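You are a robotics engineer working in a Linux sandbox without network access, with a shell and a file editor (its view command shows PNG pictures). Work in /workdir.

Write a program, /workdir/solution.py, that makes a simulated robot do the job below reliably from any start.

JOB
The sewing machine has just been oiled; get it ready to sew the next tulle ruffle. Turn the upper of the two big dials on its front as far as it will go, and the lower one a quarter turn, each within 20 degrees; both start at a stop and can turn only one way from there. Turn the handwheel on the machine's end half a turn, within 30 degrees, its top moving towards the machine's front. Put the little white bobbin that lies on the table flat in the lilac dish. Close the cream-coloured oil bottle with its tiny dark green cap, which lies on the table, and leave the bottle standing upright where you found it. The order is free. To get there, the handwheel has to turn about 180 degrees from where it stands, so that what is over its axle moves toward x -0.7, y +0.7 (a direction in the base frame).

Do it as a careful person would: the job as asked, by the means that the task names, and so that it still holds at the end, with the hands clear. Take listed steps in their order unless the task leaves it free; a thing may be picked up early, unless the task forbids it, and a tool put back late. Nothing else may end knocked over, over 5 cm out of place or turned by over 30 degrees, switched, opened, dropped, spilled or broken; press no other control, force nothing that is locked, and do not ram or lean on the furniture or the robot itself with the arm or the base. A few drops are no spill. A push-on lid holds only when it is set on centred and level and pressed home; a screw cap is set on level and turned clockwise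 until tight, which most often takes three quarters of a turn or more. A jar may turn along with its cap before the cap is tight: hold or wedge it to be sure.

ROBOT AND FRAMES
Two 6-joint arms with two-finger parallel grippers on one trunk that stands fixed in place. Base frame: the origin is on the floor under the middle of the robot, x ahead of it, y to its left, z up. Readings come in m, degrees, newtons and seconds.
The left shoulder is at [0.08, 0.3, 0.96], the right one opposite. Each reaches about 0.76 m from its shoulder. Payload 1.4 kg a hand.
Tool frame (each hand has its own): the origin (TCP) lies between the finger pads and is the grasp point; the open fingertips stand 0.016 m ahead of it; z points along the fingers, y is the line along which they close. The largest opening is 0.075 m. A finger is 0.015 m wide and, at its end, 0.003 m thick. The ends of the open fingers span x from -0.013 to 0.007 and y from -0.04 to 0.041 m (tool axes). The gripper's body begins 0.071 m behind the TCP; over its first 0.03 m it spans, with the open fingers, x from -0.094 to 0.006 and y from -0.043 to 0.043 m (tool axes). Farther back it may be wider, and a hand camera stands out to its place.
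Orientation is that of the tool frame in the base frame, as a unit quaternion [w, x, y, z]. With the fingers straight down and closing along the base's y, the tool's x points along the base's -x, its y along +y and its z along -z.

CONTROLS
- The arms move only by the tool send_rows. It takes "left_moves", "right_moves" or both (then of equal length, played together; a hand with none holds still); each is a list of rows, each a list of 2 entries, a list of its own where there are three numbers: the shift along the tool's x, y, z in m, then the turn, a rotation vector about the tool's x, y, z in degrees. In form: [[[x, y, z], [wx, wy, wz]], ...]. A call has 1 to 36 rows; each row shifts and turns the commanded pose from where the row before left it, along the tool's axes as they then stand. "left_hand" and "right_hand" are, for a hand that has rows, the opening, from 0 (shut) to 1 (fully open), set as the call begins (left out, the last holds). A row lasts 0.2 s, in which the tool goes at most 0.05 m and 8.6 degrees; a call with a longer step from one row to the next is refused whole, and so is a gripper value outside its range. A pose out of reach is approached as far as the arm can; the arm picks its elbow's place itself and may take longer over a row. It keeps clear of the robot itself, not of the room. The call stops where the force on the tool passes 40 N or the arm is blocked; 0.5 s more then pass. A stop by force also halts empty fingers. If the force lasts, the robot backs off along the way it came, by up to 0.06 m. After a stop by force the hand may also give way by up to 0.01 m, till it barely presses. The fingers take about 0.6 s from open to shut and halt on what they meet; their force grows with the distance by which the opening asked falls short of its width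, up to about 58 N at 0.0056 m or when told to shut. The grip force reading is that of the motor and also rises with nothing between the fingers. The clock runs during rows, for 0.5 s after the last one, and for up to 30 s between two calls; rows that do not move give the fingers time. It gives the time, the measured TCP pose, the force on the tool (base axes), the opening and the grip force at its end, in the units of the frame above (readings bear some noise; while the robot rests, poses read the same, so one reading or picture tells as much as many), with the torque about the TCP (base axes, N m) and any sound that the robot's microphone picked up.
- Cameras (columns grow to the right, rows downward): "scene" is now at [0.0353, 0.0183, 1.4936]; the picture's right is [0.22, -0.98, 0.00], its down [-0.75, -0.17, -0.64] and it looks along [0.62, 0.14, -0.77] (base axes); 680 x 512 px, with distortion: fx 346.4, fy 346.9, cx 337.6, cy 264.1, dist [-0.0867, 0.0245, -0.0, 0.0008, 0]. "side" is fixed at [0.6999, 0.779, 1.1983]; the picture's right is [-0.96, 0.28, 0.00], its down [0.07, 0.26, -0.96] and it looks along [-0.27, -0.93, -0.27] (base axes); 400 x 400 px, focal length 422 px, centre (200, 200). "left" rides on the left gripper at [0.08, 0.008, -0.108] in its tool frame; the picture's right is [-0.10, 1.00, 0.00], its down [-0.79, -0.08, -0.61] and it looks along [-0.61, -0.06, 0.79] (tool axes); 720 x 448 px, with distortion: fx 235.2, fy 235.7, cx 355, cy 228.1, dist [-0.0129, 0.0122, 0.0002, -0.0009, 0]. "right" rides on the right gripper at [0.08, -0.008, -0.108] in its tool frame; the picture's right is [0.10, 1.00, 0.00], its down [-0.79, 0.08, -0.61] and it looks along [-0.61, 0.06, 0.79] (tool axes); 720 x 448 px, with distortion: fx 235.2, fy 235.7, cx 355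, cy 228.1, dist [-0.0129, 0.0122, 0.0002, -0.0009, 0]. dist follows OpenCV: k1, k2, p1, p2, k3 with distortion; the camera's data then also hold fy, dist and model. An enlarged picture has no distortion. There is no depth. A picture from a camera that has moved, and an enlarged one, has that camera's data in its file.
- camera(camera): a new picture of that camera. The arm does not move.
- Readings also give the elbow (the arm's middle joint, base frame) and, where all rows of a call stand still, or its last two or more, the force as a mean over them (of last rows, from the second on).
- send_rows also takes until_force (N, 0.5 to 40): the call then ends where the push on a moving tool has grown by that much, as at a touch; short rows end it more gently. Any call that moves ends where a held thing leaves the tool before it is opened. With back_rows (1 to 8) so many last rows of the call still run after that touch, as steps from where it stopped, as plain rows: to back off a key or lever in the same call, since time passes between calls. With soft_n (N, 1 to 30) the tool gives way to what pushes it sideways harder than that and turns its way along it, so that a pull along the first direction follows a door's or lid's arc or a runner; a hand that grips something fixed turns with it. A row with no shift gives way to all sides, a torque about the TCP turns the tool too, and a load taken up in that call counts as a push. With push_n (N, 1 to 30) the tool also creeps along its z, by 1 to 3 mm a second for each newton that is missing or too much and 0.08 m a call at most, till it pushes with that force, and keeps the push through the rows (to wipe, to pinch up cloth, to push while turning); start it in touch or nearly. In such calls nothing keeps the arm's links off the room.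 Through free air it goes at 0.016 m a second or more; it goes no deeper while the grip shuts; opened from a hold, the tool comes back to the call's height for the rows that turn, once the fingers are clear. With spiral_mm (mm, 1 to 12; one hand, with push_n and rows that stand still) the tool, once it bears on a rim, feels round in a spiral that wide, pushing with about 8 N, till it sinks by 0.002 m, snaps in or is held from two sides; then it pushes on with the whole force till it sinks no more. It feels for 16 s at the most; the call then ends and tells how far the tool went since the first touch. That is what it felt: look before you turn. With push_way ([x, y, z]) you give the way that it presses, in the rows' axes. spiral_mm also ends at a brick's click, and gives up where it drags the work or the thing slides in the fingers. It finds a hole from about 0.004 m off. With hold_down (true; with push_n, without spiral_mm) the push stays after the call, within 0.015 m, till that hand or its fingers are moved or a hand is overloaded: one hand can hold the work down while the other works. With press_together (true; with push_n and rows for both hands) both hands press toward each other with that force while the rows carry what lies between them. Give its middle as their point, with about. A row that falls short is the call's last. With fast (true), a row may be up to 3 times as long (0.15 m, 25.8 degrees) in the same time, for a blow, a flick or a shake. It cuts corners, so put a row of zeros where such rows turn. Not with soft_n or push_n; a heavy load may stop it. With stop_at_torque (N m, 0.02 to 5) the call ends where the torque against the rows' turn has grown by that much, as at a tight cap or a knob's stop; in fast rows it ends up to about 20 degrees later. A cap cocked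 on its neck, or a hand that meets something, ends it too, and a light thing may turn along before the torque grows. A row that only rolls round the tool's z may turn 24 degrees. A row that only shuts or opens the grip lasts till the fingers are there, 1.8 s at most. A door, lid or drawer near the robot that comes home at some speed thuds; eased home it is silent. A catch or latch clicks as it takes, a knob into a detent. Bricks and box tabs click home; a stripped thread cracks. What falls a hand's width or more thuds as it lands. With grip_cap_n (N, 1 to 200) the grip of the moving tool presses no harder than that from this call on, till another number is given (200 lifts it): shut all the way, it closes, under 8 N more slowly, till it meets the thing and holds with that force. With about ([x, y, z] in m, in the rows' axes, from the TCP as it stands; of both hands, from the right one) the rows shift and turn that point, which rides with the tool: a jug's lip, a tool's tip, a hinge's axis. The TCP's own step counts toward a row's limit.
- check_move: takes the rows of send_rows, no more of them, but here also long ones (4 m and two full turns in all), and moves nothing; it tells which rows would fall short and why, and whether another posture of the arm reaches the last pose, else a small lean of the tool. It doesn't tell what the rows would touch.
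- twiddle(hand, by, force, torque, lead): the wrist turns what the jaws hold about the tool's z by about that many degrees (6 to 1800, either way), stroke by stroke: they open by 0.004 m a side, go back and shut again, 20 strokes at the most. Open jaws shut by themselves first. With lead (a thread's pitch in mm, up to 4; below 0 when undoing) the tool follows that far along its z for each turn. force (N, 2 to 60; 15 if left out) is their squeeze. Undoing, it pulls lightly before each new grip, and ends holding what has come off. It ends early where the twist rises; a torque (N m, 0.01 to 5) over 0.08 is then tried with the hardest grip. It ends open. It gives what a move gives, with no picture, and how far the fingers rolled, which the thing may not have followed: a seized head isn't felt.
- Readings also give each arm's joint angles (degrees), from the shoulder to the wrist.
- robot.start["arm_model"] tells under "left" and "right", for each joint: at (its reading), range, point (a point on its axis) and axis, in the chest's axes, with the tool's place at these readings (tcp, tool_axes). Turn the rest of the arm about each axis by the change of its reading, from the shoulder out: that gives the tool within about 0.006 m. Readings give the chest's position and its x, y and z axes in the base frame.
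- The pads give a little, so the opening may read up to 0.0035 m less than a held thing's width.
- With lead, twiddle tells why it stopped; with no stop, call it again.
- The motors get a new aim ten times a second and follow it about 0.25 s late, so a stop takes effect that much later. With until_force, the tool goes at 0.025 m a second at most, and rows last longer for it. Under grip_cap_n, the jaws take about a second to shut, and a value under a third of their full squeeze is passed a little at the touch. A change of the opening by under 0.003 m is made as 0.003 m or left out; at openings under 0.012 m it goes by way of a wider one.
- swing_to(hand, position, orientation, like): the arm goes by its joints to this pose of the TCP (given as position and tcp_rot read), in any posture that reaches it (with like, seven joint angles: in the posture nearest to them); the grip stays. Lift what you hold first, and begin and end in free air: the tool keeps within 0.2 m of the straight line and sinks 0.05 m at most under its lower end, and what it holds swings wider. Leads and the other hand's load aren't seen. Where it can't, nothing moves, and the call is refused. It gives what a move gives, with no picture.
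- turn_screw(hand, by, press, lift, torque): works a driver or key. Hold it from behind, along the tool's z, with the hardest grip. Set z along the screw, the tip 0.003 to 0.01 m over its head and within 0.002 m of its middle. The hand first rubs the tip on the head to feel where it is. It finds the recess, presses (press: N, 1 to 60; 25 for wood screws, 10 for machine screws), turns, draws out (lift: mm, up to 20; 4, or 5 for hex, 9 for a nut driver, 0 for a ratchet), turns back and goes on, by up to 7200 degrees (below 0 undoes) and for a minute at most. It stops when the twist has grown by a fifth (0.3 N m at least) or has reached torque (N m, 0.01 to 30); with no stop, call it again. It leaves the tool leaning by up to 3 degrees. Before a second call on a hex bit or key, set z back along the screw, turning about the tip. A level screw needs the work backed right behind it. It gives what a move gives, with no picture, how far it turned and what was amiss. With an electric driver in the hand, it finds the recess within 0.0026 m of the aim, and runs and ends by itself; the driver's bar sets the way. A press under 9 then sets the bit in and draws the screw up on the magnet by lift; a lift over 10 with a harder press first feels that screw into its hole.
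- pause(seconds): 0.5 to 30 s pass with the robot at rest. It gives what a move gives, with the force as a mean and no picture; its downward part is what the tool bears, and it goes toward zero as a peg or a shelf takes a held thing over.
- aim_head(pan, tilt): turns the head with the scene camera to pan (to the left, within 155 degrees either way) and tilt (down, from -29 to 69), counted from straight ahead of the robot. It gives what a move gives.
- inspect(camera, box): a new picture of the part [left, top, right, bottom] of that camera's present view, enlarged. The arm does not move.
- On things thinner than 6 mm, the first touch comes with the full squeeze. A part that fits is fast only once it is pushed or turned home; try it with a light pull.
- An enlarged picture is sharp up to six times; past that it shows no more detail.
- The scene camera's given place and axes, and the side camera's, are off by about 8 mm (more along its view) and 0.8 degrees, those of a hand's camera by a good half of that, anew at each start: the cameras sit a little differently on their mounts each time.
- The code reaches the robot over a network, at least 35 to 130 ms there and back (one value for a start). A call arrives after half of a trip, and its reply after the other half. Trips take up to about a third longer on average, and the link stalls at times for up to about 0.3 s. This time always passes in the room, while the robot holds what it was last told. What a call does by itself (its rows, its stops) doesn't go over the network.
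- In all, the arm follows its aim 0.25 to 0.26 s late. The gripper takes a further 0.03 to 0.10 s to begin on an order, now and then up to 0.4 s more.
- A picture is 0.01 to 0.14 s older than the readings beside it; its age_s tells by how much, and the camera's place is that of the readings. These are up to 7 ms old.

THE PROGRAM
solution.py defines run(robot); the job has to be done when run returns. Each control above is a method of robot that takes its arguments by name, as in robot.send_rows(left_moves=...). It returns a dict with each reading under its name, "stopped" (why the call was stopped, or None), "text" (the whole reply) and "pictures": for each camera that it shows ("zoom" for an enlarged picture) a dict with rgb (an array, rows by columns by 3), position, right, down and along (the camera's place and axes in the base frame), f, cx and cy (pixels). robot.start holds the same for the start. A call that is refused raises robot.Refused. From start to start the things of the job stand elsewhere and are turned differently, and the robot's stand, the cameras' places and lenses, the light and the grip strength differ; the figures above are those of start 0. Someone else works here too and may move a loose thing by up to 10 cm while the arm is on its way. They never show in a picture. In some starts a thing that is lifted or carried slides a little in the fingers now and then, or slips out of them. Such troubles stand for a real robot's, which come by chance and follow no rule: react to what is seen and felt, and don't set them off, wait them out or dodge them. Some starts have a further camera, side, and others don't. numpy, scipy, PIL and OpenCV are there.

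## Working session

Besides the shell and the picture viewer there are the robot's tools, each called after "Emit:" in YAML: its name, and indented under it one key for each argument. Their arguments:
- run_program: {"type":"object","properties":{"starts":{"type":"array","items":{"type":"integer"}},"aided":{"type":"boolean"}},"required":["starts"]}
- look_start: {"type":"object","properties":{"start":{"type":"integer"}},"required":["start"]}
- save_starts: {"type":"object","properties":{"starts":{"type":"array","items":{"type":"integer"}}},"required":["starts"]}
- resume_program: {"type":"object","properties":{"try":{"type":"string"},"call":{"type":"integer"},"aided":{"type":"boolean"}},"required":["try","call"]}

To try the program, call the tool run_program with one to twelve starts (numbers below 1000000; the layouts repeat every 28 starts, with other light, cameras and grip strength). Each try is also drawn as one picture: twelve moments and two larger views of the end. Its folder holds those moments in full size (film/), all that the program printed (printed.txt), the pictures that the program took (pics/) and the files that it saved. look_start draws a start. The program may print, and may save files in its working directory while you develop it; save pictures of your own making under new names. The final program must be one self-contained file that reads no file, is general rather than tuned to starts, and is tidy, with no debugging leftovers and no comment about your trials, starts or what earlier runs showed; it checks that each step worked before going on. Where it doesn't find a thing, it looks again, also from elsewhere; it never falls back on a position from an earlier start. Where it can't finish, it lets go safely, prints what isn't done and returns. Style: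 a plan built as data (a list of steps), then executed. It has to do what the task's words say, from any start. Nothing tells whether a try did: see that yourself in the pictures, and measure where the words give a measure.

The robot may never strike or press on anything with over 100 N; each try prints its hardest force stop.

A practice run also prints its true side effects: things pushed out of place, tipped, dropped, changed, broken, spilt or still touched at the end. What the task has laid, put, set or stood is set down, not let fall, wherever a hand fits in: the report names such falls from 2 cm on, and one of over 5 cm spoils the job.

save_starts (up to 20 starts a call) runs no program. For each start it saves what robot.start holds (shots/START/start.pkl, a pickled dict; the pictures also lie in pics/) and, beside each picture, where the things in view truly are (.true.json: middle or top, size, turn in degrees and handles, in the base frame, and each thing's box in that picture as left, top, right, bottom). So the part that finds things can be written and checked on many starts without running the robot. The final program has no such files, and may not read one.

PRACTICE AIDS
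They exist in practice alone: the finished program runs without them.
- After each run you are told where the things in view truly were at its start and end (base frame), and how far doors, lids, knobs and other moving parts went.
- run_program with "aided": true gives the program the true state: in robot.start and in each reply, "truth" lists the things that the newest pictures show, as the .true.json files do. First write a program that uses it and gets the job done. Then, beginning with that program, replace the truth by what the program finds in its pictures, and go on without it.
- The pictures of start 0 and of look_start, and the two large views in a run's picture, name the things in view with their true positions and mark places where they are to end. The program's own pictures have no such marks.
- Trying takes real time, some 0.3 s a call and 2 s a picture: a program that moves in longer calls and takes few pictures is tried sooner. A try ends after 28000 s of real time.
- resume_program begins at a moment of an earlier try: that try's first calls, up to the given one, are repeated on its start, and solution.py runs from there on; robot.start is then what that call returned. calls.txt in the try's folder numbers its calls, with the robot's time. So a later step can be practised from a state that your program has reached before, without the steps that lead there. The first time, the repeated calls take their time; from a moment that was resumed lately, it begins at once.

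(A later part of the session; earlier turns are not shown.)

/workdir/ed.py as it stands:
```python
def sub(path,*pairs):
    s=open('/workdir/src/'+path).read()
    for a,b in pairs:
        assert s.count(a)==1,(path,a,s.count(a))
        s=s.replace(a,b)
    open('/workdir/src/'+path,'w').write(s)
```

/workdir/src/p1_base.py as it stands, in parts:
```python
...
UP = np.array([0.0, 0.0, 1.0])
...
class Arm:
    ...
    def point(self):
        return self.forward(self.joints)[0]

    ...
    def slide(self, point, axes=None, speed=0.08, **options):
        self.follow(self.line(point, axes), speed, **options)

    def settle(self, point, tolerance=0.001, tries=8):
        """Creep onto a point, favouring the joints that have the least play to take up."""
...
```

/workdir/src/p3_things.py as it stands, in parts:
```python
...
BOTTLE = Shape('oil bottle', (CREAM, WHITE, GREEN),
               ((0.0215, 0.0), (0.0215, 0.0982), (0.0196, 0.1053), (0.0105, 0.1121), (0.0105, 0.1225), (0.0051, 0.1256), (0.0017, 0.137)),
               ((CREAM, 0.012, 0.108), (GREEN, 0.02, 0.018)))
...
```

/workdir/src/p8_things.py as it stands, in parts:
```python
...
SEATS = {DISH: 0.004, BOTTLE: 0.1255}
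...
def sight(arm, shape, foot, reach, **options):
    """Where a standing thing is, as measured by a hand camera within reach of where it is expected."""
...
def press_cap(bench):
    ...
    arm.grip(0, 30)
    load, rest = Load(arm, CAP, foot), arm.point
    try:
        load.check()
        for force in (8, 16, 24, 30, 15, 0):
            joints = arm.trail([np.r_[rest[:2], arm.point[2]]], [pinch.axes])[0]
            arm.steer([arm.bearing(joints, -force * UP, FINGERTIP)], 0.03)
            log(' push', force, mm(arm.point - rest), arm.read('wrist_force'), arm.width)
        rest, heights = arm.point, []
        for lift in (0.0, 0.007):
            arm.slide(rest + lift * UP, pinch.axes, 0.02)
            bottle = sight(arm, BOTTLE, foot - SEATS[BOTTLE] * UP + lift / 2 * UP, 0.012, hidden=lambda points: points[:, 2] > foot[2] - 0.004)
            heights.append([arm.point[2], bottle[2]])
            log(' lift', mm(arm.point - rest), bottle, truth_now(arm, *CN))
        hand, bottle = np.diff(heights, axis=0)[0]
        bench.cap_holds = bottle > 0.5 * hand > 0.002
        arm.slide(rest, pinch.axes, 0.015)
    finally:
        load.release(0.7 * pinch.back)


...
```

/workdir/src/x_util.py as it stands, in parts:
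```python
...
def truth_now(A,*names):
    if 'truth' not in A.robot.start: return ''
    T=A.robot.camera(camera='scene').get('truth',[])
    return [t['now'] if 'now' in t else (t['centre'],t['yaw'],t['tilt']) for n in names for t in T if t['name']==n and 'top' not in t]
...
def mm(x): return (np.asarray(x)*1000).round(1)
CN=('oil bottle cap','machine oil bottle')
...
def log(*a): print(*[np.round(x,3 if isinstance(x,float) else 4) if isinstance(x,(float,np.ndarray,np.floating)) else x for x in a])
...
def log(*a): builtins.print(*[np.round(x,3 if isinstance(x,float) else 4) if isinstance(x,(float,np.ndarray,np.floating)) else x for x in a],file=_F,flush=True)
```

```bash
cd /workdir; cat ed.py; cat mk.sh; python - <<'E'
from ed import sub
sub('p8_things.py',('''        rest, heights = arm.point, []
        for lift in (0.0, 0.007):
            arm.slide(rest + lift * UP, pinch.axes, 0.02)
            bottle = sight(arm, BOTTLE, foot - SEATS[BOTTLE] * UP + lift / 2 * UP, 0.012, hidden=lambda points: points[:, 2] > foot[2] - 0.004)
            heights.append([arm.point[2], bottle[2]])
            log(' lift', mm(arm.point - rest), bottle, truth_now(arm, *CN))
        hand, bottle = np.diff(heights, axis=0)[0]
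        bench.cap_holds = bottle > 0.5 * hand > 0.002
        arm.slide(rest, pinch.axes, 0.015)
    finally:
''','''        heights = []
        for lift in (0.0, 0.009):
            arm.slide(rest + lift * UP, pinch.axes, 0.02)
            arm.settle(rest + lift * UP, 0.002)
            bottle = sight(arm, BOTTLE, foot + (lift / 2 - SEATS[BOTTLE]) * UP, 0.012,
                           hidden=lambda points: points[:, 2] > foot[2] - 0.004)
            heights.append([arm.point[2], bottle[2]])
            log(' lift', mm(arm.point - rest), bottle, truth_now(arm, *CN))
        hand, bottle = np.diff(heights, axis=0)[0]
        bench.cap_holds = bottle > 0.6 * hand > 0.003
    finally:
        arm.slide(rest, pinch.axes, 0.015)
        log(' back', mm(arm.settle(rest - 0.001 * UP, 0.002, 3)))
'''))
E
sh mk.sh /dev/null; cat src/p5_room.py src/p7_knobs.py
```

```text
def sub(path,*pairs):
    s=open('/workdir/src/'+path).read()
    for a,b in pairs:
        assert s.count(a)==1,(path,a,s.count(a))
        s=s.replace(a,b)
    open('/workdir/src/'+path,'w').write(s)
cd /workdir; cat src/p[1-9]*.py src/x_util.py $1 > solution.py; python -m py_compile solution.py


# ---------------------------------------------------------------- keeping clear

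BASE = Frame(np.zeros(3), np.eye(3))
PARKED = {'left': np.array([-50.0, -35, 145, -20, 90, 0]), 'right': np.array([-10.0, -35, 145, -20, 90, 0])}
FINGER_BALLS = np.array([
    (0.002, 0.012, 0.004), (0.002, 0.0, 0.004), (-0.008, 0.0, 0.004), (0.001, -0.015, 0.006), (-0.02, -0.015, 0.006),
    (0.0, -0.035, 0.009), (-0.02, -0.035, 0.009), (-0.04, -0.035, 0.009), (-0.005, -0.058, 0.013),
    (-0.03, -0.058, 0.013), (-0.055, -0.058, 0.013), (-0.085, -0.062, 0.01)])
HAND_BALLS = np.array(
    [(x, y, -0.085, 0.018) for x in (-0.01, -0.044, -0.078) for y in (-0.028, 0.028)]
    + [(-0.044, 0.0, z, 0.033) for z in (-0.11, -0.14, -0.17)]
    + [(x, 0.0, -0.122, 0.01) for x in (0.01, 0.035, 0.06)])


@dataclass
class Block:
    """A box in a frame, with its edges along z rounded."""
    frame: Frame
    low: tuple
    high: tuple
    rounding: float = 0.0

    def distance(self, points):
        local = self.frame.local(points)
        beyond = np.maximum(self.low - local, local - self.high)
        flat = beyond[..., :2] + self.rounding
        sideways = np.linalg.norm(np.maximum(flat, 0), axis=-1) + np.minimum(flat.max(-1), 0) - self.rounding
        return (np.hypot(np.maximum(sideways, 0), np.maximum(beyond[..., 2], 0))
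                + np.minimum(np.maximum(sideways, beyond[..., 2]), 0))


class Heap:
    """The black cloth in front of the machine, taken to rise from its edge towards its middle."""

    def __init__(self, view, machine):
        self.corner, self.pitch = np.array([0.0, -0.3]), 0.005
        points = grid(*(start + self.pitch * np.arange(220) for start in self.corner), [TABLE + 0.01]).reshape(220, 220, 3)
        front, end, _ = np.moveaxis(machine.local(points), -1, 0)
        black = (blur(view.sample(BLACK.likeness(view), points), 1.5) > 0.4) & (front > 0.1) & (end < 0.05) & (points[..., 0] > 0.2)
        labels, _ = ndimage.label(ndimage.binary_fill_holes(ndimage.binary_closing(black, iterations=3)))
        cloth = labels == np.bincount(labels.ravel(), minlength=2)[1:].argmax() + 1
        self.inside = self.pitch * (ndimage.distance_transform_edt(cloth) - ndimage.distance_transform_edt(~cloth))

    def distance(self, points):
        cells = np.moveaxis((points[..., :2] - self.corner) / self.pitch, -1, 0)
        inside = ndimage.map_coordinates(self.inside, cells, order=1, mode='nearest')
        above = points[..., 2] - TABLE - np.clip(0.015 + 0.6 * inside, 0.015, 0.105)
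        return np.where(inside > 0, above, np.hypot(inside, np.maximum(above, 0)))


def post(foot, radius, height, axes=np.eye(3)):
    return Block(Frame(foot, axes), (-radius, -radius, 0), (radius, radius, height), radius)


def machine_blocks(machine):
    def knob(control, radius, depth, proud):
        axis = machine.axes @ control.axis
        axes = np.stack([UP, np.cross(axis, UP), axis], 1)
        return [post(machine.at(control.centre) - depth * axis, radius, depth + proud, axes)]

    return {'machine': [Block(machine, (-0.06, -0.38, TABLE), (0.067, 0.0, 1.022), 0.01),
                        Block(machine, (-0.07, -0.38, TABLE), (0.09, 0.003, 0.828), 0.01),
                        Block(machine, (-0.045, -0.38, 1.0), (0.045, -0.01, 1.04)),
                        Block(machine, (-0.045, -0.2, 1.0), (-0.01, -0.085, 1.1)),
                        Block(machine, (0.035, 0.0, 0.845), (0.053, 0.009, 0.877))],
            UPPER_DIAL.name: knob(UPPER_DIAL, 0.029, 0.02, 0.005),
            LOWER_DIAL.name: knob(LOWER_DIAL, 0.037, 0.022, 0.005),
            HANDWHEEL.name: knob(HANDWHEEL, 0.037, 0.03, 0.0)}


def spray_blocks(frame):
    return [Block(frame, (-0.04, -0.04, TABLE), (0.014, 0.04, 0.89), 0.026),
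            Block(frame, (-0.033, -0.028, 0.89), (0.007, 0.028, 0.93), 0.019),
            Block(frame, (-0.043, -0.014, 0.92), (0.042, 0.014, 0.982), 0.005)]


def body_balls(arm, joints, width):
    """Centres and radii of balls that cover the fingers (first), the hand and the forearm."""
    x, z, radius = np.repeat(FINGER_BALLS, 2, 0).T
    fingers = np.stack([x, np.tile([-1, 1], len(FINGER_BALLS)) * (width / 2 + radius), z, radius], -1)
    hand = np.vstack([fingers, HAND_BALLS, np.r_[arm.mount.position + [0.007, 0, -0.01], 0.021]])
    point, axes, pivots, spindles = arm.chain(joints)
    outward = np.sign(np.sum(spindles[..., 4, :] * (pivots[..., 4, :] - pivots[..., 5, :]), -1, keepdims=True))
    forearm = [pivots[..., 3, :] + share * (pivots[..., 2, :] - pivots[..., 3, :]) for share in (0, 0.25, 0.5, 0.75, 1)]
    links = np.stack([pivots[..., 4, :] + 0.025 * outward * spindles[..., 4, :]] + forearm, -2)
    centres = point[..., None, :] + hand[:, :3] @ np.swapaxes(axes, -1, -2)
    return np.concatenate([centres, links], -2), np.r_[hand[:, 3], 0.04, [0.045] * 5]


class Room:
    """What the arms must keep clear of, by name, and ways around it."""

    def __init__(self):
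        self.blocks = {'table': [Block(BASE, (0.1, -0.6, 0.0), (1.5, 1.5, TABLE))],
                       'stand': [Block(BASE, (-0.3, -0.45, 0.0), (0.125, 0.45, 0.87))]}

    def distance(self, points, skip=()):
        return np.min([block.distance(points) for name, blocks in self.blocks.items() if name not in skip
                       for block in blocks], 0)

    def clearance(self, arm, joints, width=None, touch=()):
        """The gap to the nearest obstacle in each posture; the fingers' ends may meet those in touch."""
        centres, radii = body_balls(arm, joints, arm.width if width is None else width)
        gaps = np.concatenate([self.distance(centres[..., :16, :], touch), self.distance(centres[..., 16:, :])], -1)
        return (gaps - radii).min(-1)

    def way_out(self, arm, joints):
        """Postures in which an arm gets ever more room, from a given one on."""
        steps = grid(*[[-1, 0, 1]] * 6)
        steps = 3 * unit(steps[np.isin(np.abs(steps).sum(1), (1, 2))])
        way, gap = [joints], self.clearance(arm, joints)
        while gap < 0.045 and len(way) < 13:
            options = way[-1] + steps
            gaps = self.clearance(arm, options) - ~arm.allowed(options, slack=10)
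            way.append(options[gaps.argmax()])
            gap = gaps.max()
        return way[:0:-2]

    def route(self, arm, goal, margin=0.025):
        """Postures to pass through on the shortest clear way to a goal, the goal included."""
        ends = np.array([arm.joints, goal])
        points, axes = arm.forward(ends)
        end_gaps = self.clearance(arm, ends)
        nodes = [ends, [PARKED[arm.side]]]
        for end, point, facing in zip(ends, points, axes):
            ways = grid([0, 0.04, 0.1, 0.18], [0, 0.04, 0.1, 0.2])[1:] @ [-facing[:, 2], UP]
            joints, reached = arm.inverse(point + ways, facing, end)
            nodes += [joints[reached], *self.way_out(arm, end)]
        nodes = np.vstack(nodes)
        nodes = np.vstack([nodes, [nodes[0] + share * (nodes[1] - nodes[0]) + lift
                                   for share in (0.3, 0.7) for lift in ([0, -20, 0, 0, 0, 0], [0, -30, 20, 0, 0, 0])]])

        def clear(a, b):
            path = np.linspace(a, b, int(np.abs(a - b).max() / 1.5) + 3)
            away = np.linalg.norm(arm.forward(path)[0][:, None] - points, axis=-1)
            needed = np.minimum((end_gaps - 0.003 + 0.08 * away).min(1), margin)
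            return np.all(self.clearance(arm, path) >= needed)

        queue, settled = [(0.0, 0.0, [0])], set()
        while queue:
            _, cost, way = heapq.heappop(queue)
            if way[-1] in settled or len(way) > 1 and not clear(nodes[way[-2]], nodes[way[-1]]):
                continue
            if way[-1] == 1:
                return nodes[way[1:]]
            settled.add(way[-1])
            for k in set(range(len(nodes))) - settled:
                further = cost + 10 + np.linalg.norm(nodes[k] - nodes[way[-1]])
                heapq.heappush(queue, (further + np.linalg.norm(nodes[k] - goal), further, way + [k]))
        if margin > 0.01:
            return self.route(arm, goal, 0.005)
        raise Trouble(f'the {arm.side} arm has no clear way')

    def travel(self, arm, goal, speed=0.2):
        for joints in self.route(arm, goal):
            arm.follow(joints, speed)


# ---------------------------------------------------------------- turning the knobs

STANDOFF = 0.035
SCALE_END = 180


def plan_stroke(bench, arm, knob, angle, wanted):
    """The best single stroke on a knob that stands at an angle: its worth, its degrees and its first pose."""
    axis, centre = bench.machine.axes @ knob.axis, bench.machine.at(knob.centre)
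    across, pad = np.cross(UP, axis), FINGERTIP / (1 if knob.ribbed else 2)
    leans = grid(np.arange(-14, 15, 7), np.arange(-24, 25, 6), [0]) if knob.ribbed else grid([0], np.arange(-70, 71, 10), [0])
    leaning = rotation_matrix(leans)
    square = np.stack([np.cross(axis, across), across, -axis], 1)
    axes = turn(axis, angle + np.sign(wanted) * np.arange(0, 360, 5)) @ (square @ leaning)[:, None]
    sinks = knob.depth - np.abs(leaning[:, 2]) @ (FINGERTIP - pad + [0.007, knob.width / 2, 0])
    points = centre - sinks[:, None, None] * axis - axes @ pad
    free = bench.reachable(arm, points, axes, 0.007, knob.opening, (knob.name, 'machine'))[1]
    free &= bench.reachable(arm, points - STANDOFF * axes[..., 2], axes, 0.007, knob.opening, (knob.name,))[1]
    steps = min(int(np.ceil(abs(wanted) / 5)), 20)
    lengths = np.minimum(5 * (np.cumprod([np.roll(free, -k, 1) for k in range(steps + 1)], 0).sum(0) - 1), abs(wanted))
    if knob.ribbed:
        lengths[:, np.arange(72) % 36 > 0] = 0
    strain = np.linalg.norm(leans, axis=1, keepdims=True) ** 2 / (12 if knob.ribbed else 200)
    worth = np.where(lengths > 0, lengths + 100 - strain, 0)
    best = np.unravel_index(worth.argmax(), worth.shape)
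    return worth[best], np.sign(wanted) * lengths[best], points[best], axes[best]


def sight_panel(bench, arm):
    """Calibrate an arm on the print around the dials."""
    machine = bench.machine
    bench.visit(arm, machine.at(PANEL + [0.07, 0.0, 0.005]), np.array([pointing(-45, dip) for dip in (15, 25, 35)]))
    for reach in (0.025, 0.008, 0.008):
        view = arm.look(machine.at(PANEL), 0.2)
        seen, _, matches = fit_panel(view, machine, reach)
        rotation = machine.axes @ seen.axes.T
        shift = machine.origin + rotation @ (view.position - seen.origin) - view.position
        log('panel', matches.round(2), mm(shift), rotation_vector(rotation).round(1))
        if matches.min() > 0.7:
            arm.calibrate(view, view.moved(shift, rotation))
            if np.linalg.norm(shift) < 0.004:
                return
    raise Trouble('the print around the dials is not recognised')


def sight_wheel(bench, arm):
    """Calibrate an arm on the handwheel's outline."""
    centre, axis = bench.machine.at(HANDWHEEL.centre), bench.machine.axes @ HANDWHEEL.axis
    view = arm.look(centre - 0.015 * axis, 0.13)
    seen, _, match = trace(view, WHEEL_RIM, centre, 0.025 * view.towards(centre), axis, 2)
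    log('wheel', mm((seen - centre) @ bench.machine.axes), match, keep_view('wheel', view, arm, seen=seen, axis=axis))
    if match < 0.3:
        raise Trouble('the outline of the handwheel is not recognised')
    arm.calibrate(view, view.moved(centre - seen, np.eye(3)))


def face_knob(bench, knob, degrees):
    """Bring the hand that is better placed for a turn before a knob, and calibrate it there."""
    plans = {arm: plan_stroke(bench, arm, knob, bench.angles.get(knob, 0.0), degrees) for arm in bench.arms}
    arm = max(plans, key=lambda arm: plans[arm][0])
    arm.grip(FULL_OPENING)
    bench.register(arm)
    if knob in DIALS:
        sight_panel(bench, arm)
    else:
        _, _, point, axes = plans[arm]
        bench.visit(arm, point - np.array([[0.07], [0.09], [0.05]]) * axes[:, 2] + 0.025 * bench.machine.axes[:, 0], axes)
        sight_wheel(bench, arm)
    return arm


def read_angle(machine, knob, look):
    """A knob's angle in a new picture, or None if the ink on it is not recognised."""
    if knob is HANDWHEEL:
        view = look(machine.at(knob.centre), 0.1)
        angle, margin = read_knob(view, machine, knob, 0.0015)
        log('read', knob.name, angle, margin, keep_view('read', view))
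        return angle if margin > 0.3 else None
    _, angles, matches = fit_panel(look(machine.at(PANEL), 0.22), machine, 0.005)
    log('read', angles, matches)
    return angles[DIALS.index(knob)] if min(matches[0], matches[1 + DIALS.index(knob)]) > 0.6 else None


def measure_knob(bench, knob):
    """How far a knob has been turned, as the head sees it or else a hand."""
    angle = read_angle(bench.machine, knob, bench.glance)
    if angle is None:
        angle = read_angle(bench.machine, knob, face_knob(bench, knob, 30).look)
        bench.park()
    if angle is None:
        raise Trouble(f'the {knob.name} cannot be read')
    expected = bench.angles.get(knob, 0.0)
    bench.angles[knob] = expected + wrap(angle - expected)
    return bench.angles[knob] - bench.first_angles.setdefault(knob, bench.angles[knob])


def stroke(bench, arm, knob, degrees, point, axes):
    """Take hold of a knob, turn it and let go; returns whether the turn went through."""
    axis, centre = bench.machine.axes @ knob.axis, bench.machine.at(knob.centre)
    arm.grip(knob.opening)
    bench.room.travel(arm, arm.inverse(point - STANDOFF * axes[:, 2], axes)[0])
    if knob is HANDWHEEL:
        sight_wheel(bench, arm)
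    arm.settle(point - 0.6 * STANDOFF * axes[:, 2])
    try:
        arm.slide(point, axes, 0.03)
        log(' in', mm((arm.point - point) @ axes), arm.read('wrist_force'))
        arm.grip(0, 25)
        log(' grip', arm.width, mm((arm.point - point) @ axes), arm.read('wrist_force'))
        if abs(arm.width - knob.width) > 0.004:
            raise Trouble(f'the fingers have missed the {knob.name}')
        held, facing = arm.point, arm.axes
        centre = centre + facing[:, 1] * ((held - centre) @ facing[:, 1])
        turns = turn(axis, np.linspace(0, degrees, int(abs(degrees) / 5) + 2)[1:])
        path = arm.trail(centre + turns @ (held - centre), turns @ facing)
        bench.angles[knob] += degrees
        with suppress(Stopped):
            arm.follow(path, 0.1, **({'stop_at_torque': 0.4} if knob in DIALS else {}))
            return True
        return False
    finally:
        log(' turned', degrees, rotation_vector(arm.axes @ axes.T) @ axis, arm.width, arm.read('wrist_torque') @ axis)
        arm.grip(knob.opening)
        arm.slide(arm.point - STANDOFF * arm.axes[:, 2])


def turn_knob(bench, knob, degrees, tolerance=6):
    """Turn a knob, stroke by stroke, till it stands at some degrees from where it was found."""
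    goal = bench.first_angles[knob] + degrees
    arm = face_knob(bench, knob, goal - bench.angles[knob])
    while abs(goal - bench.angles[knob]) > tolerance / 2:
        worth, *plan = plan_stroke(bench, arm, knob, bench.angles[knob], goal - bench.angles[knob])
        log(knob.name, arm.side, worth, plan[0])
        if not worth:
            raise Trouble(f'no hand can take the {knob.name}')
        if not stroke(bench, arm, knob, *plan):
            return


def is_turned(bench, knob, degrees, tolerance):
    return abs(measure_knob(bench, knob) - degrees) <= tolerance


def turn_to_stop(bench, dial):
    """Turn a dial a little past the end of its scale, or past where it stands, so that it meets its stop."""
    turn_knob(bench, dial, max(SCALE_END, bench.angles[dial] - bench.first_angles[dial]) + 14)


def is_at_stop(bench, dial):
    """Whether a dial shows the end of its scale and has stayed behind the hand that would turn it farther."""
    asked = bench.angles.get(dial, 0.0)
    turned = measure_knob(bench, dial)
    if turned < SCALE_END - 8:
        bench.stopped.discard(dial)
    elif asked - bench.angles[dial] > 7:
        bench.stopped.add(dial)
    return dial in bench.stopped
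```

Emit:
run_program:
  starts: [56,57,58,59]

```text
start 56: the program ran to its end; ended at 428 s after 258 calls; force stops 0; side effects: none; picture: runs/024_start56/film.png
truly, at the start (base frame, m): stitch length dial middle [0.772, 0.103, 0.971], turned to 0.0 degrees (shut 0.0, open 180.0); stitch pattern dial middle [0.77, 0.101, 0.873], turned to 0.0 degrees (shut 0.0, open 180.0); handwheel middle [0.769, -0.012, 0.964], turned to 0.0 degrees (shut 0.0, open 360.0); wound bobbin middle [0.441, 0.151, 0.756], turned -2.0 degrees; lilac dish top [0.396, 0.071, 0.754], turned -142.0 degrees; machine oil bottle middle [0.493, -0.135, 0.818], turned 40.0 degrees; starch spray bottle middle [0.627, -0.172, 0.865], turned 173.0 degrees; lilac dish middle [0.396, 0.071, 0.761], turned -142.0 degrees; starch spray trigger middle [0.63, -0.15, 0.94], turned to -0.0 degrees (shut 0.0, open 22.0); gathered tulle ruffle middle [0.681, 0.338, 0.78], its own corners [[0.586, 0.308, 0.751], [0.715, 0.427, 0.786], [0.722, 0.435, 0.812], [0.605, 0.328, 0.816]], 44% lying open; starch spray bottle middle [0.709, -0.169, 0.865], turned 177.0 degrees; starch spray trigger middle [0.71, -0.148, 0.94], turned to -0.0 degrees (shut 0.0, open 22.0); sewing machine plug middle [0.272, 0.06, 0.668], turned -45.0 degrees; oil bottle cap middle [0.665, -0.085, 0.757], turned -135.0 degrees; flowered saucer middle [0.639, 0.029, 0.764], turned -135.0 degrees; power switch middle [0.746, 0.027, 0.861], turned to 14.0 degrees (shut -14.0, open 14.0)
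truly, at the end (base frame, m): stitch length dial middle [0.772, 0.103, 0.971], turned to 179.5 degrees (shut 0.0, open 180.0); stitch pattern dial middle [0.77, 0.101, 0.873], turned to 89.7 degrees (shut 0.0, open 180.0); handwheel middle [0.769, -0.012, 0.964], turned to 0.0 degrees (shut 0.0, open 360.0); wound bobbin middle [0.394, 0.073, 0.76], turned -16.0 degrees; lilac dish top [0.396, 0.071, 0.754], turned -142.0 degrees; machine oil bottle middle [0.492, -0.139, 0.818], turned 39.0 degrees; oil bottle cap middle [0.492, -0.139, 0.883], turned -96.0 degrees; starch spray trigger middle [0.63, -0.15, 0.94], turned to -0.0 degrees (shut 0.0, open 22.0); starch spray bottle middle [0.627, -0.172, 0.865], turned 173.0 degrees; starch spray trigger middle [0.71, -0.148, 0.94], turned to -0.0 degrees (shut 0.0, open 22.0); starch spray bottle middle [0.709, -0.169, 0.865], turned 177.0 degrees
truly, parts that move: stitch length dial turns from 0 (shut) to 180 (open) degrees: 0 at the start, 0 to 179.5 on the way, 179.5 at the end; stitch pattern dial turns from 0 (shut) to 180 (open) degrees: 0 at the start, 0 to 89.7 on the way, 89.7 at the end; handwheel turns from 0 (shut) to 360 (open) degrees: 0 at the start, 0 to 0 on the way, 0 at the end; starch spray trigger turns from 0 (shut) to 22 (open) degrees: -0 at the start, -0 to -0 on the way, -0 at the end; starch spray trigger turns from 0 (shut) to 22 (open) degrees: -0 at the start, -0 to -0 on the way, -0 at the end; power switch turns from -14 (shut) to 14 (open) degrees: 14 at the start, 14 to 14 on the way, 14 at the end; bobbin winder slides from 0 (shut) to 8 (open) mm: 0 at the start, 0 to 0 on the way, 0 at the end; winder shaft turns from 0 (shut) to 360 (open) degrees: -0 at the start, -0 to -0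 on the way, -0 at the end
turn the lower dial a quarter turn: the fingers have missed the lower dial
turn the handwheel half a turn: the left arm has no room to work
turn the handwheel half a turn: the left arm has no room to work
turn the handwheel half a turn: the left arm has no room to work
turn the handwheel half a turn: the left arm has no room to work
turn the handwheel half a turn: the left arm has no room to work
turn the handwheel half a turn: the left arm has no room to work
Not done: turn the handwheel half a turn.

start 57: the program ran to its end; ended at 428 s after 268 calls; force stops 0; side effects: none; picture: runs/024_start57/film.png
truly, at the start (base frame, m): stitch length dial middle [0.631, 0.244, 0.971], turned to 0.0 degrees (shut 0.0, open 180.0); stitch pattern dial middle [0.628, 0.243, 0.873], turned to 0.0 degrees (shut 0.0, open 180.0); handwheel middle [0.628, 0.13, 0.964], turned to 0.0 degrees (shut 0.0, open 360.0); wound bobbin middle [0.308, 0.312, 0.756], turned -172.0 degrees; lilac dish top [0.262, 0.202, 0.754], turned -87.0 degrees; machine oil bottle middle [0.407, 0.071, 0.818], turned -66.0 degrees; flowered saucer middle [0.498, 0.17, 0.764], turned -135.0 degrees; lilac dish middle [0.262, 0.202, 0.761], turned -87.0 degrees; power switch middle [0.604, 0.169, 0.861], turned to 14.0 degrees (shut -14.0, open 14.0); gathered tulle ruffle middle [0.54, 0.479, 0.78], its own corners [[0.445, 0.45, 0.751], [0.574, 0.569, 0.786], [0.581, 0.576, 0.812], [0.464, 0.469, 0.816]], 44% lying open; starch spray bottle middle [0.486, -0.03, 0.865], turned 173.0 degrees; oil bottle cap middle [0.523, 0.057, 0.757], turned -135.0 degrees; bobbin winder middle [0.64, 0.191, 1.029], slid to 0.0 (shut 0.0, open 0.008);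 starch spray trigger middle [0.489, -0.009, 0.94], turned to -0.0 degrees (shut 0.0, open 22.0); starch spray bottle middle [0.568, -0.028, 0.865], turned 177.0 degrees; winder shaft middle [0.649, 0.182, 1.03], turned to -0.0 degrees (shut 0.0, open 360.0)
truly, at the end (base frame, m): stitch length dial middle [0.631, 0.244, 0.971], turned to 179.7 degrees (shut 0.0, open 180.0); stitch pattern dial middle [0.628, 0.243, 0.873], turned to 87.3 degrees (shut 0.0, open 180.0); handwheel middle [0.628, 0.13, 0.964], turned to 182.0 degrees (shut 0.0, open 360.0); wound bobbin middle [0.259, 0.203, 0.76], turned 158.0 degrees; lilac dish top [0.262, 0.202, 0.754], turned -86.0 degrees; machine oil bottle middle [0.406, 0.075, 0.818], turned -67.0 degrees; tulle roll middle [0.474, -0.601, 1.22], turned -135.0 degrees; tulle roll middle [0.417, -0.7, 1.22], turned -135.0 degrees; starch spray trigger middle [0.489, -0.009, 0.94], turned to -0.0 degrees (shut 0.0, open 22.0); starch spray bottle middle [0.486, -0.03, 0.865], turned 173.0 degrees; gathered tulle ruffle middle [0.54, 0.479, 0.78], its own corners [[0.445, 0.45, 0.751], [0.574, 0.569, 0.786], [0.581, 0.576, 0.812], [0.464, 0.469, 0.816]], 44% lying open; starch spray trigger middle [0.569, -0.006, 0.94], turned to -0.0 degrees (shut 0.0, open 22.0); starch spray bottle middle [0.568, -0.028, 0.865], turned 177.0 degrees
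truly, parts that move: stitch length dial turns from 0 (shut) to 180 (open) degrees: 0 at the start, 0 to 179.7 on the way, 179.7 at the end; stitch pattern dial turns from 0 (shut) to 180 (open) degrees: 0 at the start, 0 to 87.5 on the way, 87.3 at the end; handwheel turns from 0 (shut) to 360 (open) degrees: 0 at the start, 0 to 182 on the way, 182 at the end; power switch turns from -14 (shut) to 14 (open) degrees: 14 at the start, 14 to 14 on the way, 14 at the end; bobbin winder slides from 0 (shut) to 8 (open) mm: 0 at the start, 0 to 0 on the way, 0 at the end; starch spray trigger turns from 0 (shut) to 22 (open) degrees: -0 at the start, -0 to -0 on the way, -0 at the end; winder shaft turns from 0 (shut) to 360 (open) degrees: -0 at the start, -0 to -0 on the way, -0 at the end; speed slider slides from 22 (shut) to 44 (open) mm: 22 at the start, 22 to 22 on the way, 22 at the end

start 58: the program ran to its end; ended at 359 s after 225 calls; force stops 0; side effects: none; picture: runs/024_start58/film.png
truly, at the start (base frame, m): stitch length dial middle [0.772, 0.103, 0.971], turned to 0.0 degrees (shut 0.0, open 180.0); stitch pattern dial middle [0.77, 0.101, 0.873], turned to 0.0 degrees (shut 0.0, open 180.0); handwheel middle [0.769, -0.012, 0.964], turned to 0.0 degrees (shut 0.0, open 360.0); wound bobbin middle [0.337, 0.033, 0.756], turned -56.0 degrees; lilac dish top [0.459, 0.156, 0.754], turned 53.0 degrees; machine oil bottle middle [0.4, -0.037, 0.818], turned -63.0 degrees; lilac dish middle [0.459, 0.156, 0.761], turned 53.0 degrees; starch spray bottle middle [0.627, -0.172, 0.865], turned 173.0 degrees; starch spray trigger middle [0.63, -0.15, 0.94], turned to -0.0 degrees (shut 0.0, open 22.0); gathered tulle ruffle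 middle [0.681, 0.338, 0.78], its own corners [[0.586, 0.308, 0.751], [0.715, 0.427, 0.786], [0.722, 0.435, 0.812], [0.605, 0.328, 0.816]], 44% lying open; starch spray bottle middle [0.709, -0.169, 0.865], turned 177.0 degrees; sewing machine plug middle [0.272, 0.06, 0.668], turned -45.0 degrees; starch spray trigger middle [0.71, -0.148, 0.94], turned to -0.0 degrees (shut 0.0, open 22.0); oil bottle cap middle [0.665, -0.085, 0.757], turned -135.0 degrees; flowered saucer middle [0.639, 0.029, 0.764], turned -135.0 degrees; power switch middle [0.746, 0.027, 0.861], turned to 14.0 degrees (shut -14.0, open 14.0)
truly, at the end (base frame, m): stitch length dial middle [0.772, 0.103, 0.971], turned to 179.3 degrees (shut 0.0, open 180.0); stitch pattern dial middle [0.77, 0.101, 0.873], turned to 90.5 degrees (shut 0.0, open 180.0); handwheel middle [0.769, -0.012, 0.964], turned to 0.0 degrees (shut 0.0, open 360.0); wound bobbin middle [0.457, 0.157, 0.76], turned -101.0 degrees; lilac dish top [0.459, 0.156, 0.754], turned 53.0 degrees; machine oil bottle middle [0.395, -0.039, 0.818], turned -63.0 degrees; starch spray trigger middle [0.63, -0.15, 0.94], turned to -0.0 degrees (shut 0.0, open 22.0); starch spray bottle middle [0.627, -0.172, 0.865], turned 173.0 degrees; oil bottle cap middle [0.395, -0.039, 0.883], turned -85.0 degrees; starch spray trigger middle [0.71, -0.148, 0.94], turned to -0.0 degrees (shut 0.0, open 22.0); starch spray bottle middle [0.709, -0.169, 0.865], turned 177.0 degrees; tulle roll middle [0.615, -0.742, 1.22], turned -135.0 degrees
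truly, parts that move: stitch length dial turns from 0 (shut) to 180 (open) degrees: 0 at the start, 0 to 179.3 on the way, 179.3 at the end; stitch pattern dial turns from 0 (shut) to 180 (open) degrees: 0 at the start, 0 to 90.6 on the way, 90.5 at the end; handwheel turns from 0 (shut) to 360 (open) degrees: 0 at the start, 0 to 0 on the way, 0 at the end; starch spray trigger turns from 0 (shut) to 22 (open) degrees: -0 at the start, -0 to -0 on the way, -0 at the end; starch spray trigger turns from 0 (shut) to 22 (open) degrees: -0 at the start, -0 to -0 on the way, -0 at the end; power switch turns from -14 (shut) to 14 (open) degrees: 14 at the start, 14 to 14 on the way, 14 at the end; starch spray trigger turns from 0 (shut) to 22 (open) degrees: -0 at the start, -0 to -0 on the way, -0 at the end; bobbin winder slides from 0 (shut) to 8 (open) mm: 0 at the start, 0 to 0 on the way, 0 at the end
turn the handwheel half a turn: the right arm has no room to work
turn the handwheel half a turn: the right arm has no room to work
turn the handwheel half a turn: the right arm has no room to work
turn the handwheel half a turn: the right arm has no room to work
turn the handwheel half a turn: the right arm has no room to work
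turn the handwheel half a turn: the right arm has no room to work
Not done: turn the handwheel half a turn.

start 59: the program ran to its end; ended at 735 s after 415 calls; force stops 1, the hardest at 40 N; side effects: none; picture: runs/024_start59/film.png
truly, at the start (base frame, m): stitch length dial middle [0.772, 0.103, 0.971], turned to 0.0 degrees (shut 0.0, open 180.0); stitch pattern dial middle [0.77, 0.101, 0.873], turned to 0.0 degrees (shut 0.0, open 180.0); handwheel middle [0.769, -0.012, 0.964], turned to 0.0 degrees (shut 0.0, open 360.0); wound bobbin middle [0.322, 0.012, 0.756], turned -113.0 degrees; lilac dish top [0.374, 0.144, 0.754], turned 171.0 degrees; machine oil bottle middle [0.395, -0.03, 0.818], turned -123.0 degrees; lilac dish middle [0.374, 0.144, 0.761], turned 171.0 degrees; starch spray bottle middle [0.627, -0.172, 0.865], turned 173.0 degrees; starch spray trigger middle [0.63, -0.15, 0.94], turned to -0.0 degrees (shut 0.0, open 22.0); gathered tulle ruffle middle [0.681, 0.338, 0.78], its own corners [[0.586, 0.308, 0.751], [0.715, 0.427, 0.786], [0.722, 0.435, 0.812], [0.605, 0.328, 0.816]], 44% lying open; starch spray bottle middle [0.709, -0.169, 0.865], turned 177.0 degrees; sewing machine plug middle [0.272, 0.06, 0.668], turned -45.0 degrees; starch spray trigger middle [0.71, -0.148, 0.94], turned to -0.0 degrees (shut 0.0, open 22.0); oil bottle cap middle [0.665, -0.085, 0.757], turned -135.0 degrees; flowered saucer middle [0.639, 0.029, 0.764], turned -135.0 degrees; power switch middle [0.746, 0.027, 0.861], turned to 14.0 degrees (shut -14.0, open 14.0)
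truly, at the end (base frame, m): stitch length dial middle [0.773, 0.103, 0.971], turned to 180.0 degrees (shut 0.0, open 180.0); stitch pattern dial middle [0.77, 0.101, 0.873], turned to 25.5 degrees (shut 0.0, open 180.0); handwheel middle [0.769, -0.012, 0.964], turned to 181.7 degrees (shut 0.0, open 360.0); wound bobbin middle [0.372, 0.146, 0.76], turned -19.0 degrees; lilac dish top [0.374, 0.144, 0.754], turned 171.0 degrees; machine oil bottle middle [0.389, -0.032, 0.818], turned -122.0 degrees; starch spray trigger middle [0.63, -0.15, 0.94], turned to -0.0 degrees (shut 0.0, open 22.0); starch spray bottle middle [0.627, -0.172, 0.865], turned 173.0 degrees; oil bottle cap middle [0.389, -0.032, 0.883], turned -73.0 degrees; starch spray trigger middle [0.71, -0.148, 0.94], turned to -0.0 degrees (shut 0.0, open 22.0); starch spray bottle middle [0.709, -0.169, 0.865], turned 177.0 degrees
truly, parts that move: stitch length dial turns from 0 (shut) to 180 (open) degrees: 0 at the start, 0 to 180 on the way, 180 at the end; stitch pattern dial turns from 0 (shut) to 180 (open) degrees: 0 at the start, 0 to 26.1 on the way, 25.5 at the end; handwheel turns from 0 (shut) to 360 (open) degrees: 0 at the start, -0.1 to 196.9 on the way, 181.7 at the end; starch spray trigger turns from 0 (shut) to 22 (open) degrees: -0 at the start, -0 to -0 on the way, -0 at the end; starch spray trigger turns from 0 (shut) to 22 (open) degrees: -0 at the start, -0 to -0 on the way, -0 at the end; power switch turns from -14 (shut) to 14 (open) degrees: 14 at the start, 14 to 14 on the way, 14 at the end; bobbin winder slides from 0 (shut) to 8 (open) mm: 0 at the start, 0 to 0 on the way, 0 at the end; speed slider slides from 22 (shut) to 44 (open) mm: 22 at the start, 22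 to 22 on the way, 22 at the end
turn the lower dial a quarter turn: the fingers have missed the lower dial
turn the lower dial a quarter turn: the fingers have missed the lower dial
turn the lower dial a quarter turn: the fingers have missed the lower dial
turn the lower dial a quarter turn: the left arm was stopped (stopped in row 3 (left hand): the force on the tool passed its limit at 40 N (the readings are from after the stop); the commanded pose is now the measured one)
lay the bobbin in the dish: the dish is out of sight or out of reach
turn the lower dial a quarter turn: the fingers have missed the lower dial
turn the lower dial a quarter turn: the fingers have missed the lower dial
Not done: turn the lower dial a quarter turn.
```

```bash
cd /workdir; for s in 56 58 59; do echo == $s; grep -v -e "^spot" -e "^seated" -e "fit " -e "push" -e "^ held" runs/024_start$s/log.txt | cut -c1-150 | awk '/^carry bobbin/{exit} {print}' | grep -v "^read handwheel" ; done; grep -h -e lift -e back runs/024*/log.txt
```

```text
== 56
mount [ 0.0047 -0.0012 -0.0044]
mount [ 0.0011 -0.0009  0.0015]
machine 0.3 [0.9576 0.9855 0.9474]
read [0. 0.] [0.9831 1.     0.9474]
panel [0.88 0.96 1.  ] [ 14.9  -4.7 -18. ] [-0.7  0.3 -1.1]
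panel [0.88 0.97 1.  ] [1.3 1.2 1.6] [ 0.2  0.7 -0.6]
upper dial left 200.0 100.0
 in [ 2.   1.9 -1.9] [-7.6  0.7  2. ]
 grip 0.057 [-0.2 -1.2 -0.7] [-4.3  1.3  0.1]
SOUND {} ['heard: click']
 turned 100.0 102.125 0.057 -0.139
upper dial left 194.0 94.0
 in [ 1.1  3.6 -1.2] [-8.   1.4  1.4]
 grip 0.057 [-0.7 -0.4 -0.5] [-9.6  1.3  2.3]
 turned 94.0 78.646 0.057 -0.007
read [178. 359.] [0.9746 0.9565 0.9649]
read [178. 359.] [0.9746 0.9565 0.9649]
panel [0.89 0.99 1.  ] [ 15.1  -1.2 -17.2] [-0.6  0.5 -0.7]
panel [0.86 0.99 1.  ] [2.1 1.1 0.9] [ 0.   0.6 -0.8]
lower dial left 86.667 15.0
 in [-3.  -1.  -2.2] [-11.4   2.1   2.2]
 grip 0.007 [-4.8  2.6 -1.6] [-4.   1.2  1.1]
 turned 15.0 16.63 0.007 -0.181
lower dial left 95.667 15.0
 in [-2.4 -1.  -3.5] [-16.4   3.9   2.7]
 grip 0.007 [-3.9  2.2 -2.3] [-8.8  2.8  3.4]
 turned 15.0 16.678 0.007 0.008
lower dial left 131.667 60.0
 in [-2.3 -2.7 -1.9] [-14.3   2.6   4.1]
 grip 0.0 [-2.2  4.5 -2.7] [-8.   2.3  2.4]
 turned 60.0 -0.106 0.0 -0.042
turn the lower dial a quarter turn: the fingers have missed the lower dial
read [179.  29.] [0.9576 0.971  0.9825]
panel [0.92 0.97 1.  ] [ 14.8  -1.7 -16.8] [-0.8  0.2 -0.5]
panel [0.91 0.97 1.  ] [1.3 1.2 0.7] [ 0.3  0.8 -0.7]
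lower dial left 131.667 60.0
 in [-1.7 -1.5 -1.9] [-15.2   2.8   4.6]
 grip 0.007 [ 0.6  3.6 -1.9] [-6.6  2.2  2. ]
SOUND {} ['heard: click']
 turned 60.0 60.765 0.007 -0.125
read [179.  89.] [0.9492 0.971  0.9825]
turn the handwheel half a turn: the left arm has no room to work
turn the handwheel half a turn: the left arm has no room to work
turn the handwheel half a turn: the left arm has no room to work
turn the handwheel half a turn: the left arm has no room to work
== 58
mount [ 0.0037 -0.0017  0.0063]
mount [-0.0024 -0.0006  0.0017]
machine 0.264 [0.9915 0.9855 0.9474]
read [0. 0.] [0.9915 1.     0.9649]
panel [0.93 1.   1.  ] [  4.4   2.9 -16.7] [-0.5 -0.2 -0.6]
panel [0.94 1.   0.98] [ 0.  -0.1  0.4] [ 0.   0.1 -0. ]
upper dial left 200.0 100.0
 in [ 2.1  1.1 -1.4] [-14.3   2.    3.1]
 grip 0.056 [ 1.6 -0.2 -1. ] [-5.1  0.4  0.6]
SOUND {} ['heard: click']
 turned 100.0 99.223 0.056 -0.057
upper dial left 194.0 94.0
 in [-0.4  1.9 -1.1] [-8.9  2.   1.7]
 grip 0.057 [-0.2  0.3 -0.8] [-8.7  1.4  2. ]
 turned 94.0 83.001 0.057 -0.091
read [178.   0.] [0.9915 0.9855 0.9649]
read [178.   0.] [0.9915 0.9855 0.9649]
panel [0.96 0.99 1.  ] [  4.9   7.  -15.4] [-0.3 -0.  -0.6]
panel [0.95 0.99 1.  ] [ 0.2 -0.4 -1.2] [-0.2 -0.1 -0. ]
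lower dial left 101.667 30.0
 in [-1.5  2.1 -6.4] [-16.7   5.8   4.7]
 grip 0.008 [-1.   4.2 -4.5] [-12.2   2.8   3.2]
 turned 30.0 30.306 0.008 -0.085
lower dial left 140.667 60.0
 in [-2.6 -0.5 -7. ] [-18.5   6.5   5. ]
 grip 0.008 [-3.4  3.7 -5. ] [-14.9   4.8   3.2]
SOUND {} ['heard: click']
 turned 60.0 60.413 0.008 -0.141
read [179.  90.] [1.     0.9855 0.9825]
turn the handwheel half a turn: the right arm has no room to work
turn the handwheel half a turn: the right arm has no room to work
turn the handwheel half a turn: the right arm has no room to work
turn the handwheel half a turn: the right arm has no room to work
== 59
mount [ 0.0067 -0.0031  0.001 ]
mount [ 0.0018 -0.0009  0.0053]
machine 0.341 [0.9915 1.     0.9649]
read [0. 0.] [0.9831 1.     0.9649]
panel [0.86 1.   1.  ] [ 7.8 -1.5 -3.4] [-0.2  0.3 -0.9]
panel [0.84 1.   0.96] [-0.  -0.   0.5] [ 0.1  0.3 -0. ]
upper dial left 200.0 100.0
 in [ 1.5  3.1 -1. ] [-4.8  0.5  0.8]
 grip 0.056 [-0.2 -1.5 -0.6] [-8.8  1.7  1.2]
SOUND {} ['heard: click']
 turned 100.0 101.09 0.055 -0.086
upper dial left 194.0 94.0
 in [ 1.7  3.7 -1. ] [-8.   0.7  1.9]
 grip 0.057 [ 0.1 -1.2 -0.6] [-4.7  0.7  1.9]
 turned 94.0 81.018 0.057 -0.066
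read [179.   0.] [0.9831 0.9855 0.9649]
read [179.   0.] [0.9915 0.971  0.9649]
panel [0.86 0.97 1.  ] [ 7.7  1.9 -3. ] [-0.1  0.4 -0.5]
panel [0.87 0.99 0.96] [0.9 0.4 0.2] [-0.   0.2 -0.3]
lower dial left 96.667 25.0
 in [-3.5  0.6 -6.8] [-16.3   5.1   5.3]
 grip 0.008 [-5.7  4.3 -5.3] [-9.1  4.1  4.2]
 turned 25.0 27.547 0.008 -0.093
lower dial left 135.667 55.0
 in [-2.1 -2.3 -7.4] [-22.6   6.6   6.8]
 grip 0.0 [-2.   4.1 -7.9] [-16.9   5.5   4.3]
 turned 55.0 1.01 0.0 -0.042
turn the lower dial a quarter turn: the fingers have missed the lower dial
read [179.  25.] [0.9831 0.971  0.9649]
panel [0.86 0.99 1.  ] [ 8.   2.3 -3.3] [-0.1  0.4 -0.6]
panel [0.86 0.99 1.  ] [0.5 0.2 0.3] [ 0.   0.2 -0.2]
lower dial left 135.667 55.0
 in [-2.3 -2.2 -7.4] [-21.6   6.1   5.5]
 grip 0.0 [-2.8  6.  -7.8] [-16.2   5.6   5. ]
 turned 55.0 0.828 0.0 -0.007
turn the lower dial a quarter turn: the fingers have missed the lower dial
read [179.  26.] [0.9831 0.9855 0.9825]
panel [0.88 0.99 1.  ] [ 7.8  1.9 -3.4] [-0.2  0.3 -0.5]
panel [0.89 0.97 1.  ] [0.5 0.5 0.5] [ 0.1  0.3 -0.3]
lower dial left 135.667 64.0
 in [-2.2 -0.1 -6.6] [-32.4   8.8   8.7]
 grip 0.0 [-2.9  4.3 -7.7] [-18.9   7.    4.9]
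 turned 64.0 0.121 0.0 -0.057
turn the lower dial a quarter turn: the fingers have missed the lower dial
read [180.  26.] [0.9915 0.971  0.9825]
panel [0.89 0.99 0.98] [ 7.8  1.3 -4. ] [-0.3  0.2 -0.5]
panel [0.87 0.99 1.  ] [0.3 0.9 1.2] [ 0.3  0.3 -0.3]
lower dial left 135.667 64.0
 in [-2.3  0.3 -6.5] [-24.9   6.8   5.5]
 turned 64.0 0.033 0.0 0.007
turn the lower dial a quarter turn: the left arm was stopped (stopped in row 3 (left hand): the force on the tool passed its limit at 40 N (the readin
read [180.  26.] [1.     0.971  0.9825]
wheel [-2.1 15.1  1.5] 0.782 04_wheel
handwheel right 132.5 45.0
wheel [-0.9  3.6 -1.5] 0.731 05_wheel
 in [ 1.9 -1.4 -1.6] [-9.2 -4.1  0.3]
 grip 0.074 [ 2.  -1.  -1.7] [-9.2 -4.3 -0.8]
 turned 45.0 44.851 0.074 -0.094
handwheel right 132.5 45.0
wheel [-0.7 -0.9  0.7] 0.764 06_wheel
 in [-0.9 -2.8 -0.3] [-8.9 -4.5  0.1]
 grip 0.074 [-0.8 -3.1 -0.5] [-7.5 -3.8  0.3]
 turned 45.0 44.401 0.074 -0.073
handwheel right 132.5 45.0
wheel [ 0.1  0.2 -0.2] 0.778 07_wheel
 in [-1.1 -2.5  0.1] [-8.2 -3.9  0.4]
 grip 0.073 [-1.  -3.  -0.2] [-8.7 -5.1  0.2]
 turned 45.0 44.189 0.073 -0.131
handwheel right 132.5 45.0
wheel [-0.4  0.1 -0.9] 0.739 08_wheel
 in [ 1.4 -2.1 -2.2] [-9.6 -3.9  0.6]
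 grip 0.073 [ 1.8 -1.1 -2.1] [-0.5 -0.1  1.3]
 turned 45.0 45.218 0.073 -0.099
wheel [-2.5 15.2 -1.2] 0.735 10_wheel
handwheel right 109.0 -17.0
wheel [-1.2  3.2 -0.8] 0.691 11_wheel
 in [ 1.3  0.3 -3. ] [-7.8 -2.7  1.2]
 grip 0.073 [ 1.3  1.  -3.1] [-7.2 -1.7  2.3]
 turned -17.0 -15.189 0.073 0.2
 lift [ 0.5  0.6 -1.8] [ 0.5029 -0.1388  0.7547] 
 lift [-0.9 -0.8  7.8] [ 0.5009 -0.14    0.7642] 
 back [1.  0.4 0.6]
 lift [ 1.5 -1.  -0.3] [0.4088 0.0806 0.7603] 
 lift [-0.8  0.1  8.1] [0.4047 0.0814 0.7616] 
 back [-1.3  0.1 -5.2]
 lift [-0.6 -0.2 -0.2] [0.4066 0.0827 0.7591] 
 lift [ 0.4  0.1 10.5] [0.4075 0.0824 0.7698] 
 back [-0.5  0.8 -0.8]
 lift [-1.1 -0.8 -1.5] [ 0.3888 -0.0383  0.7563] 
 lift [-0.5 -0.4  7.3] [ 0.385  -0.0374  0.7732] 
 back [1.  0.6 1.2]
 lift [-0.7 -1.1 -1. ] [ 0.3918 -0.0366  0.751 ] 
 lift [0.3 1.  8.1] [ 0.3932 -0.0341  0.76  ] 
 back [ 1.6  0.2 -0. ]
```

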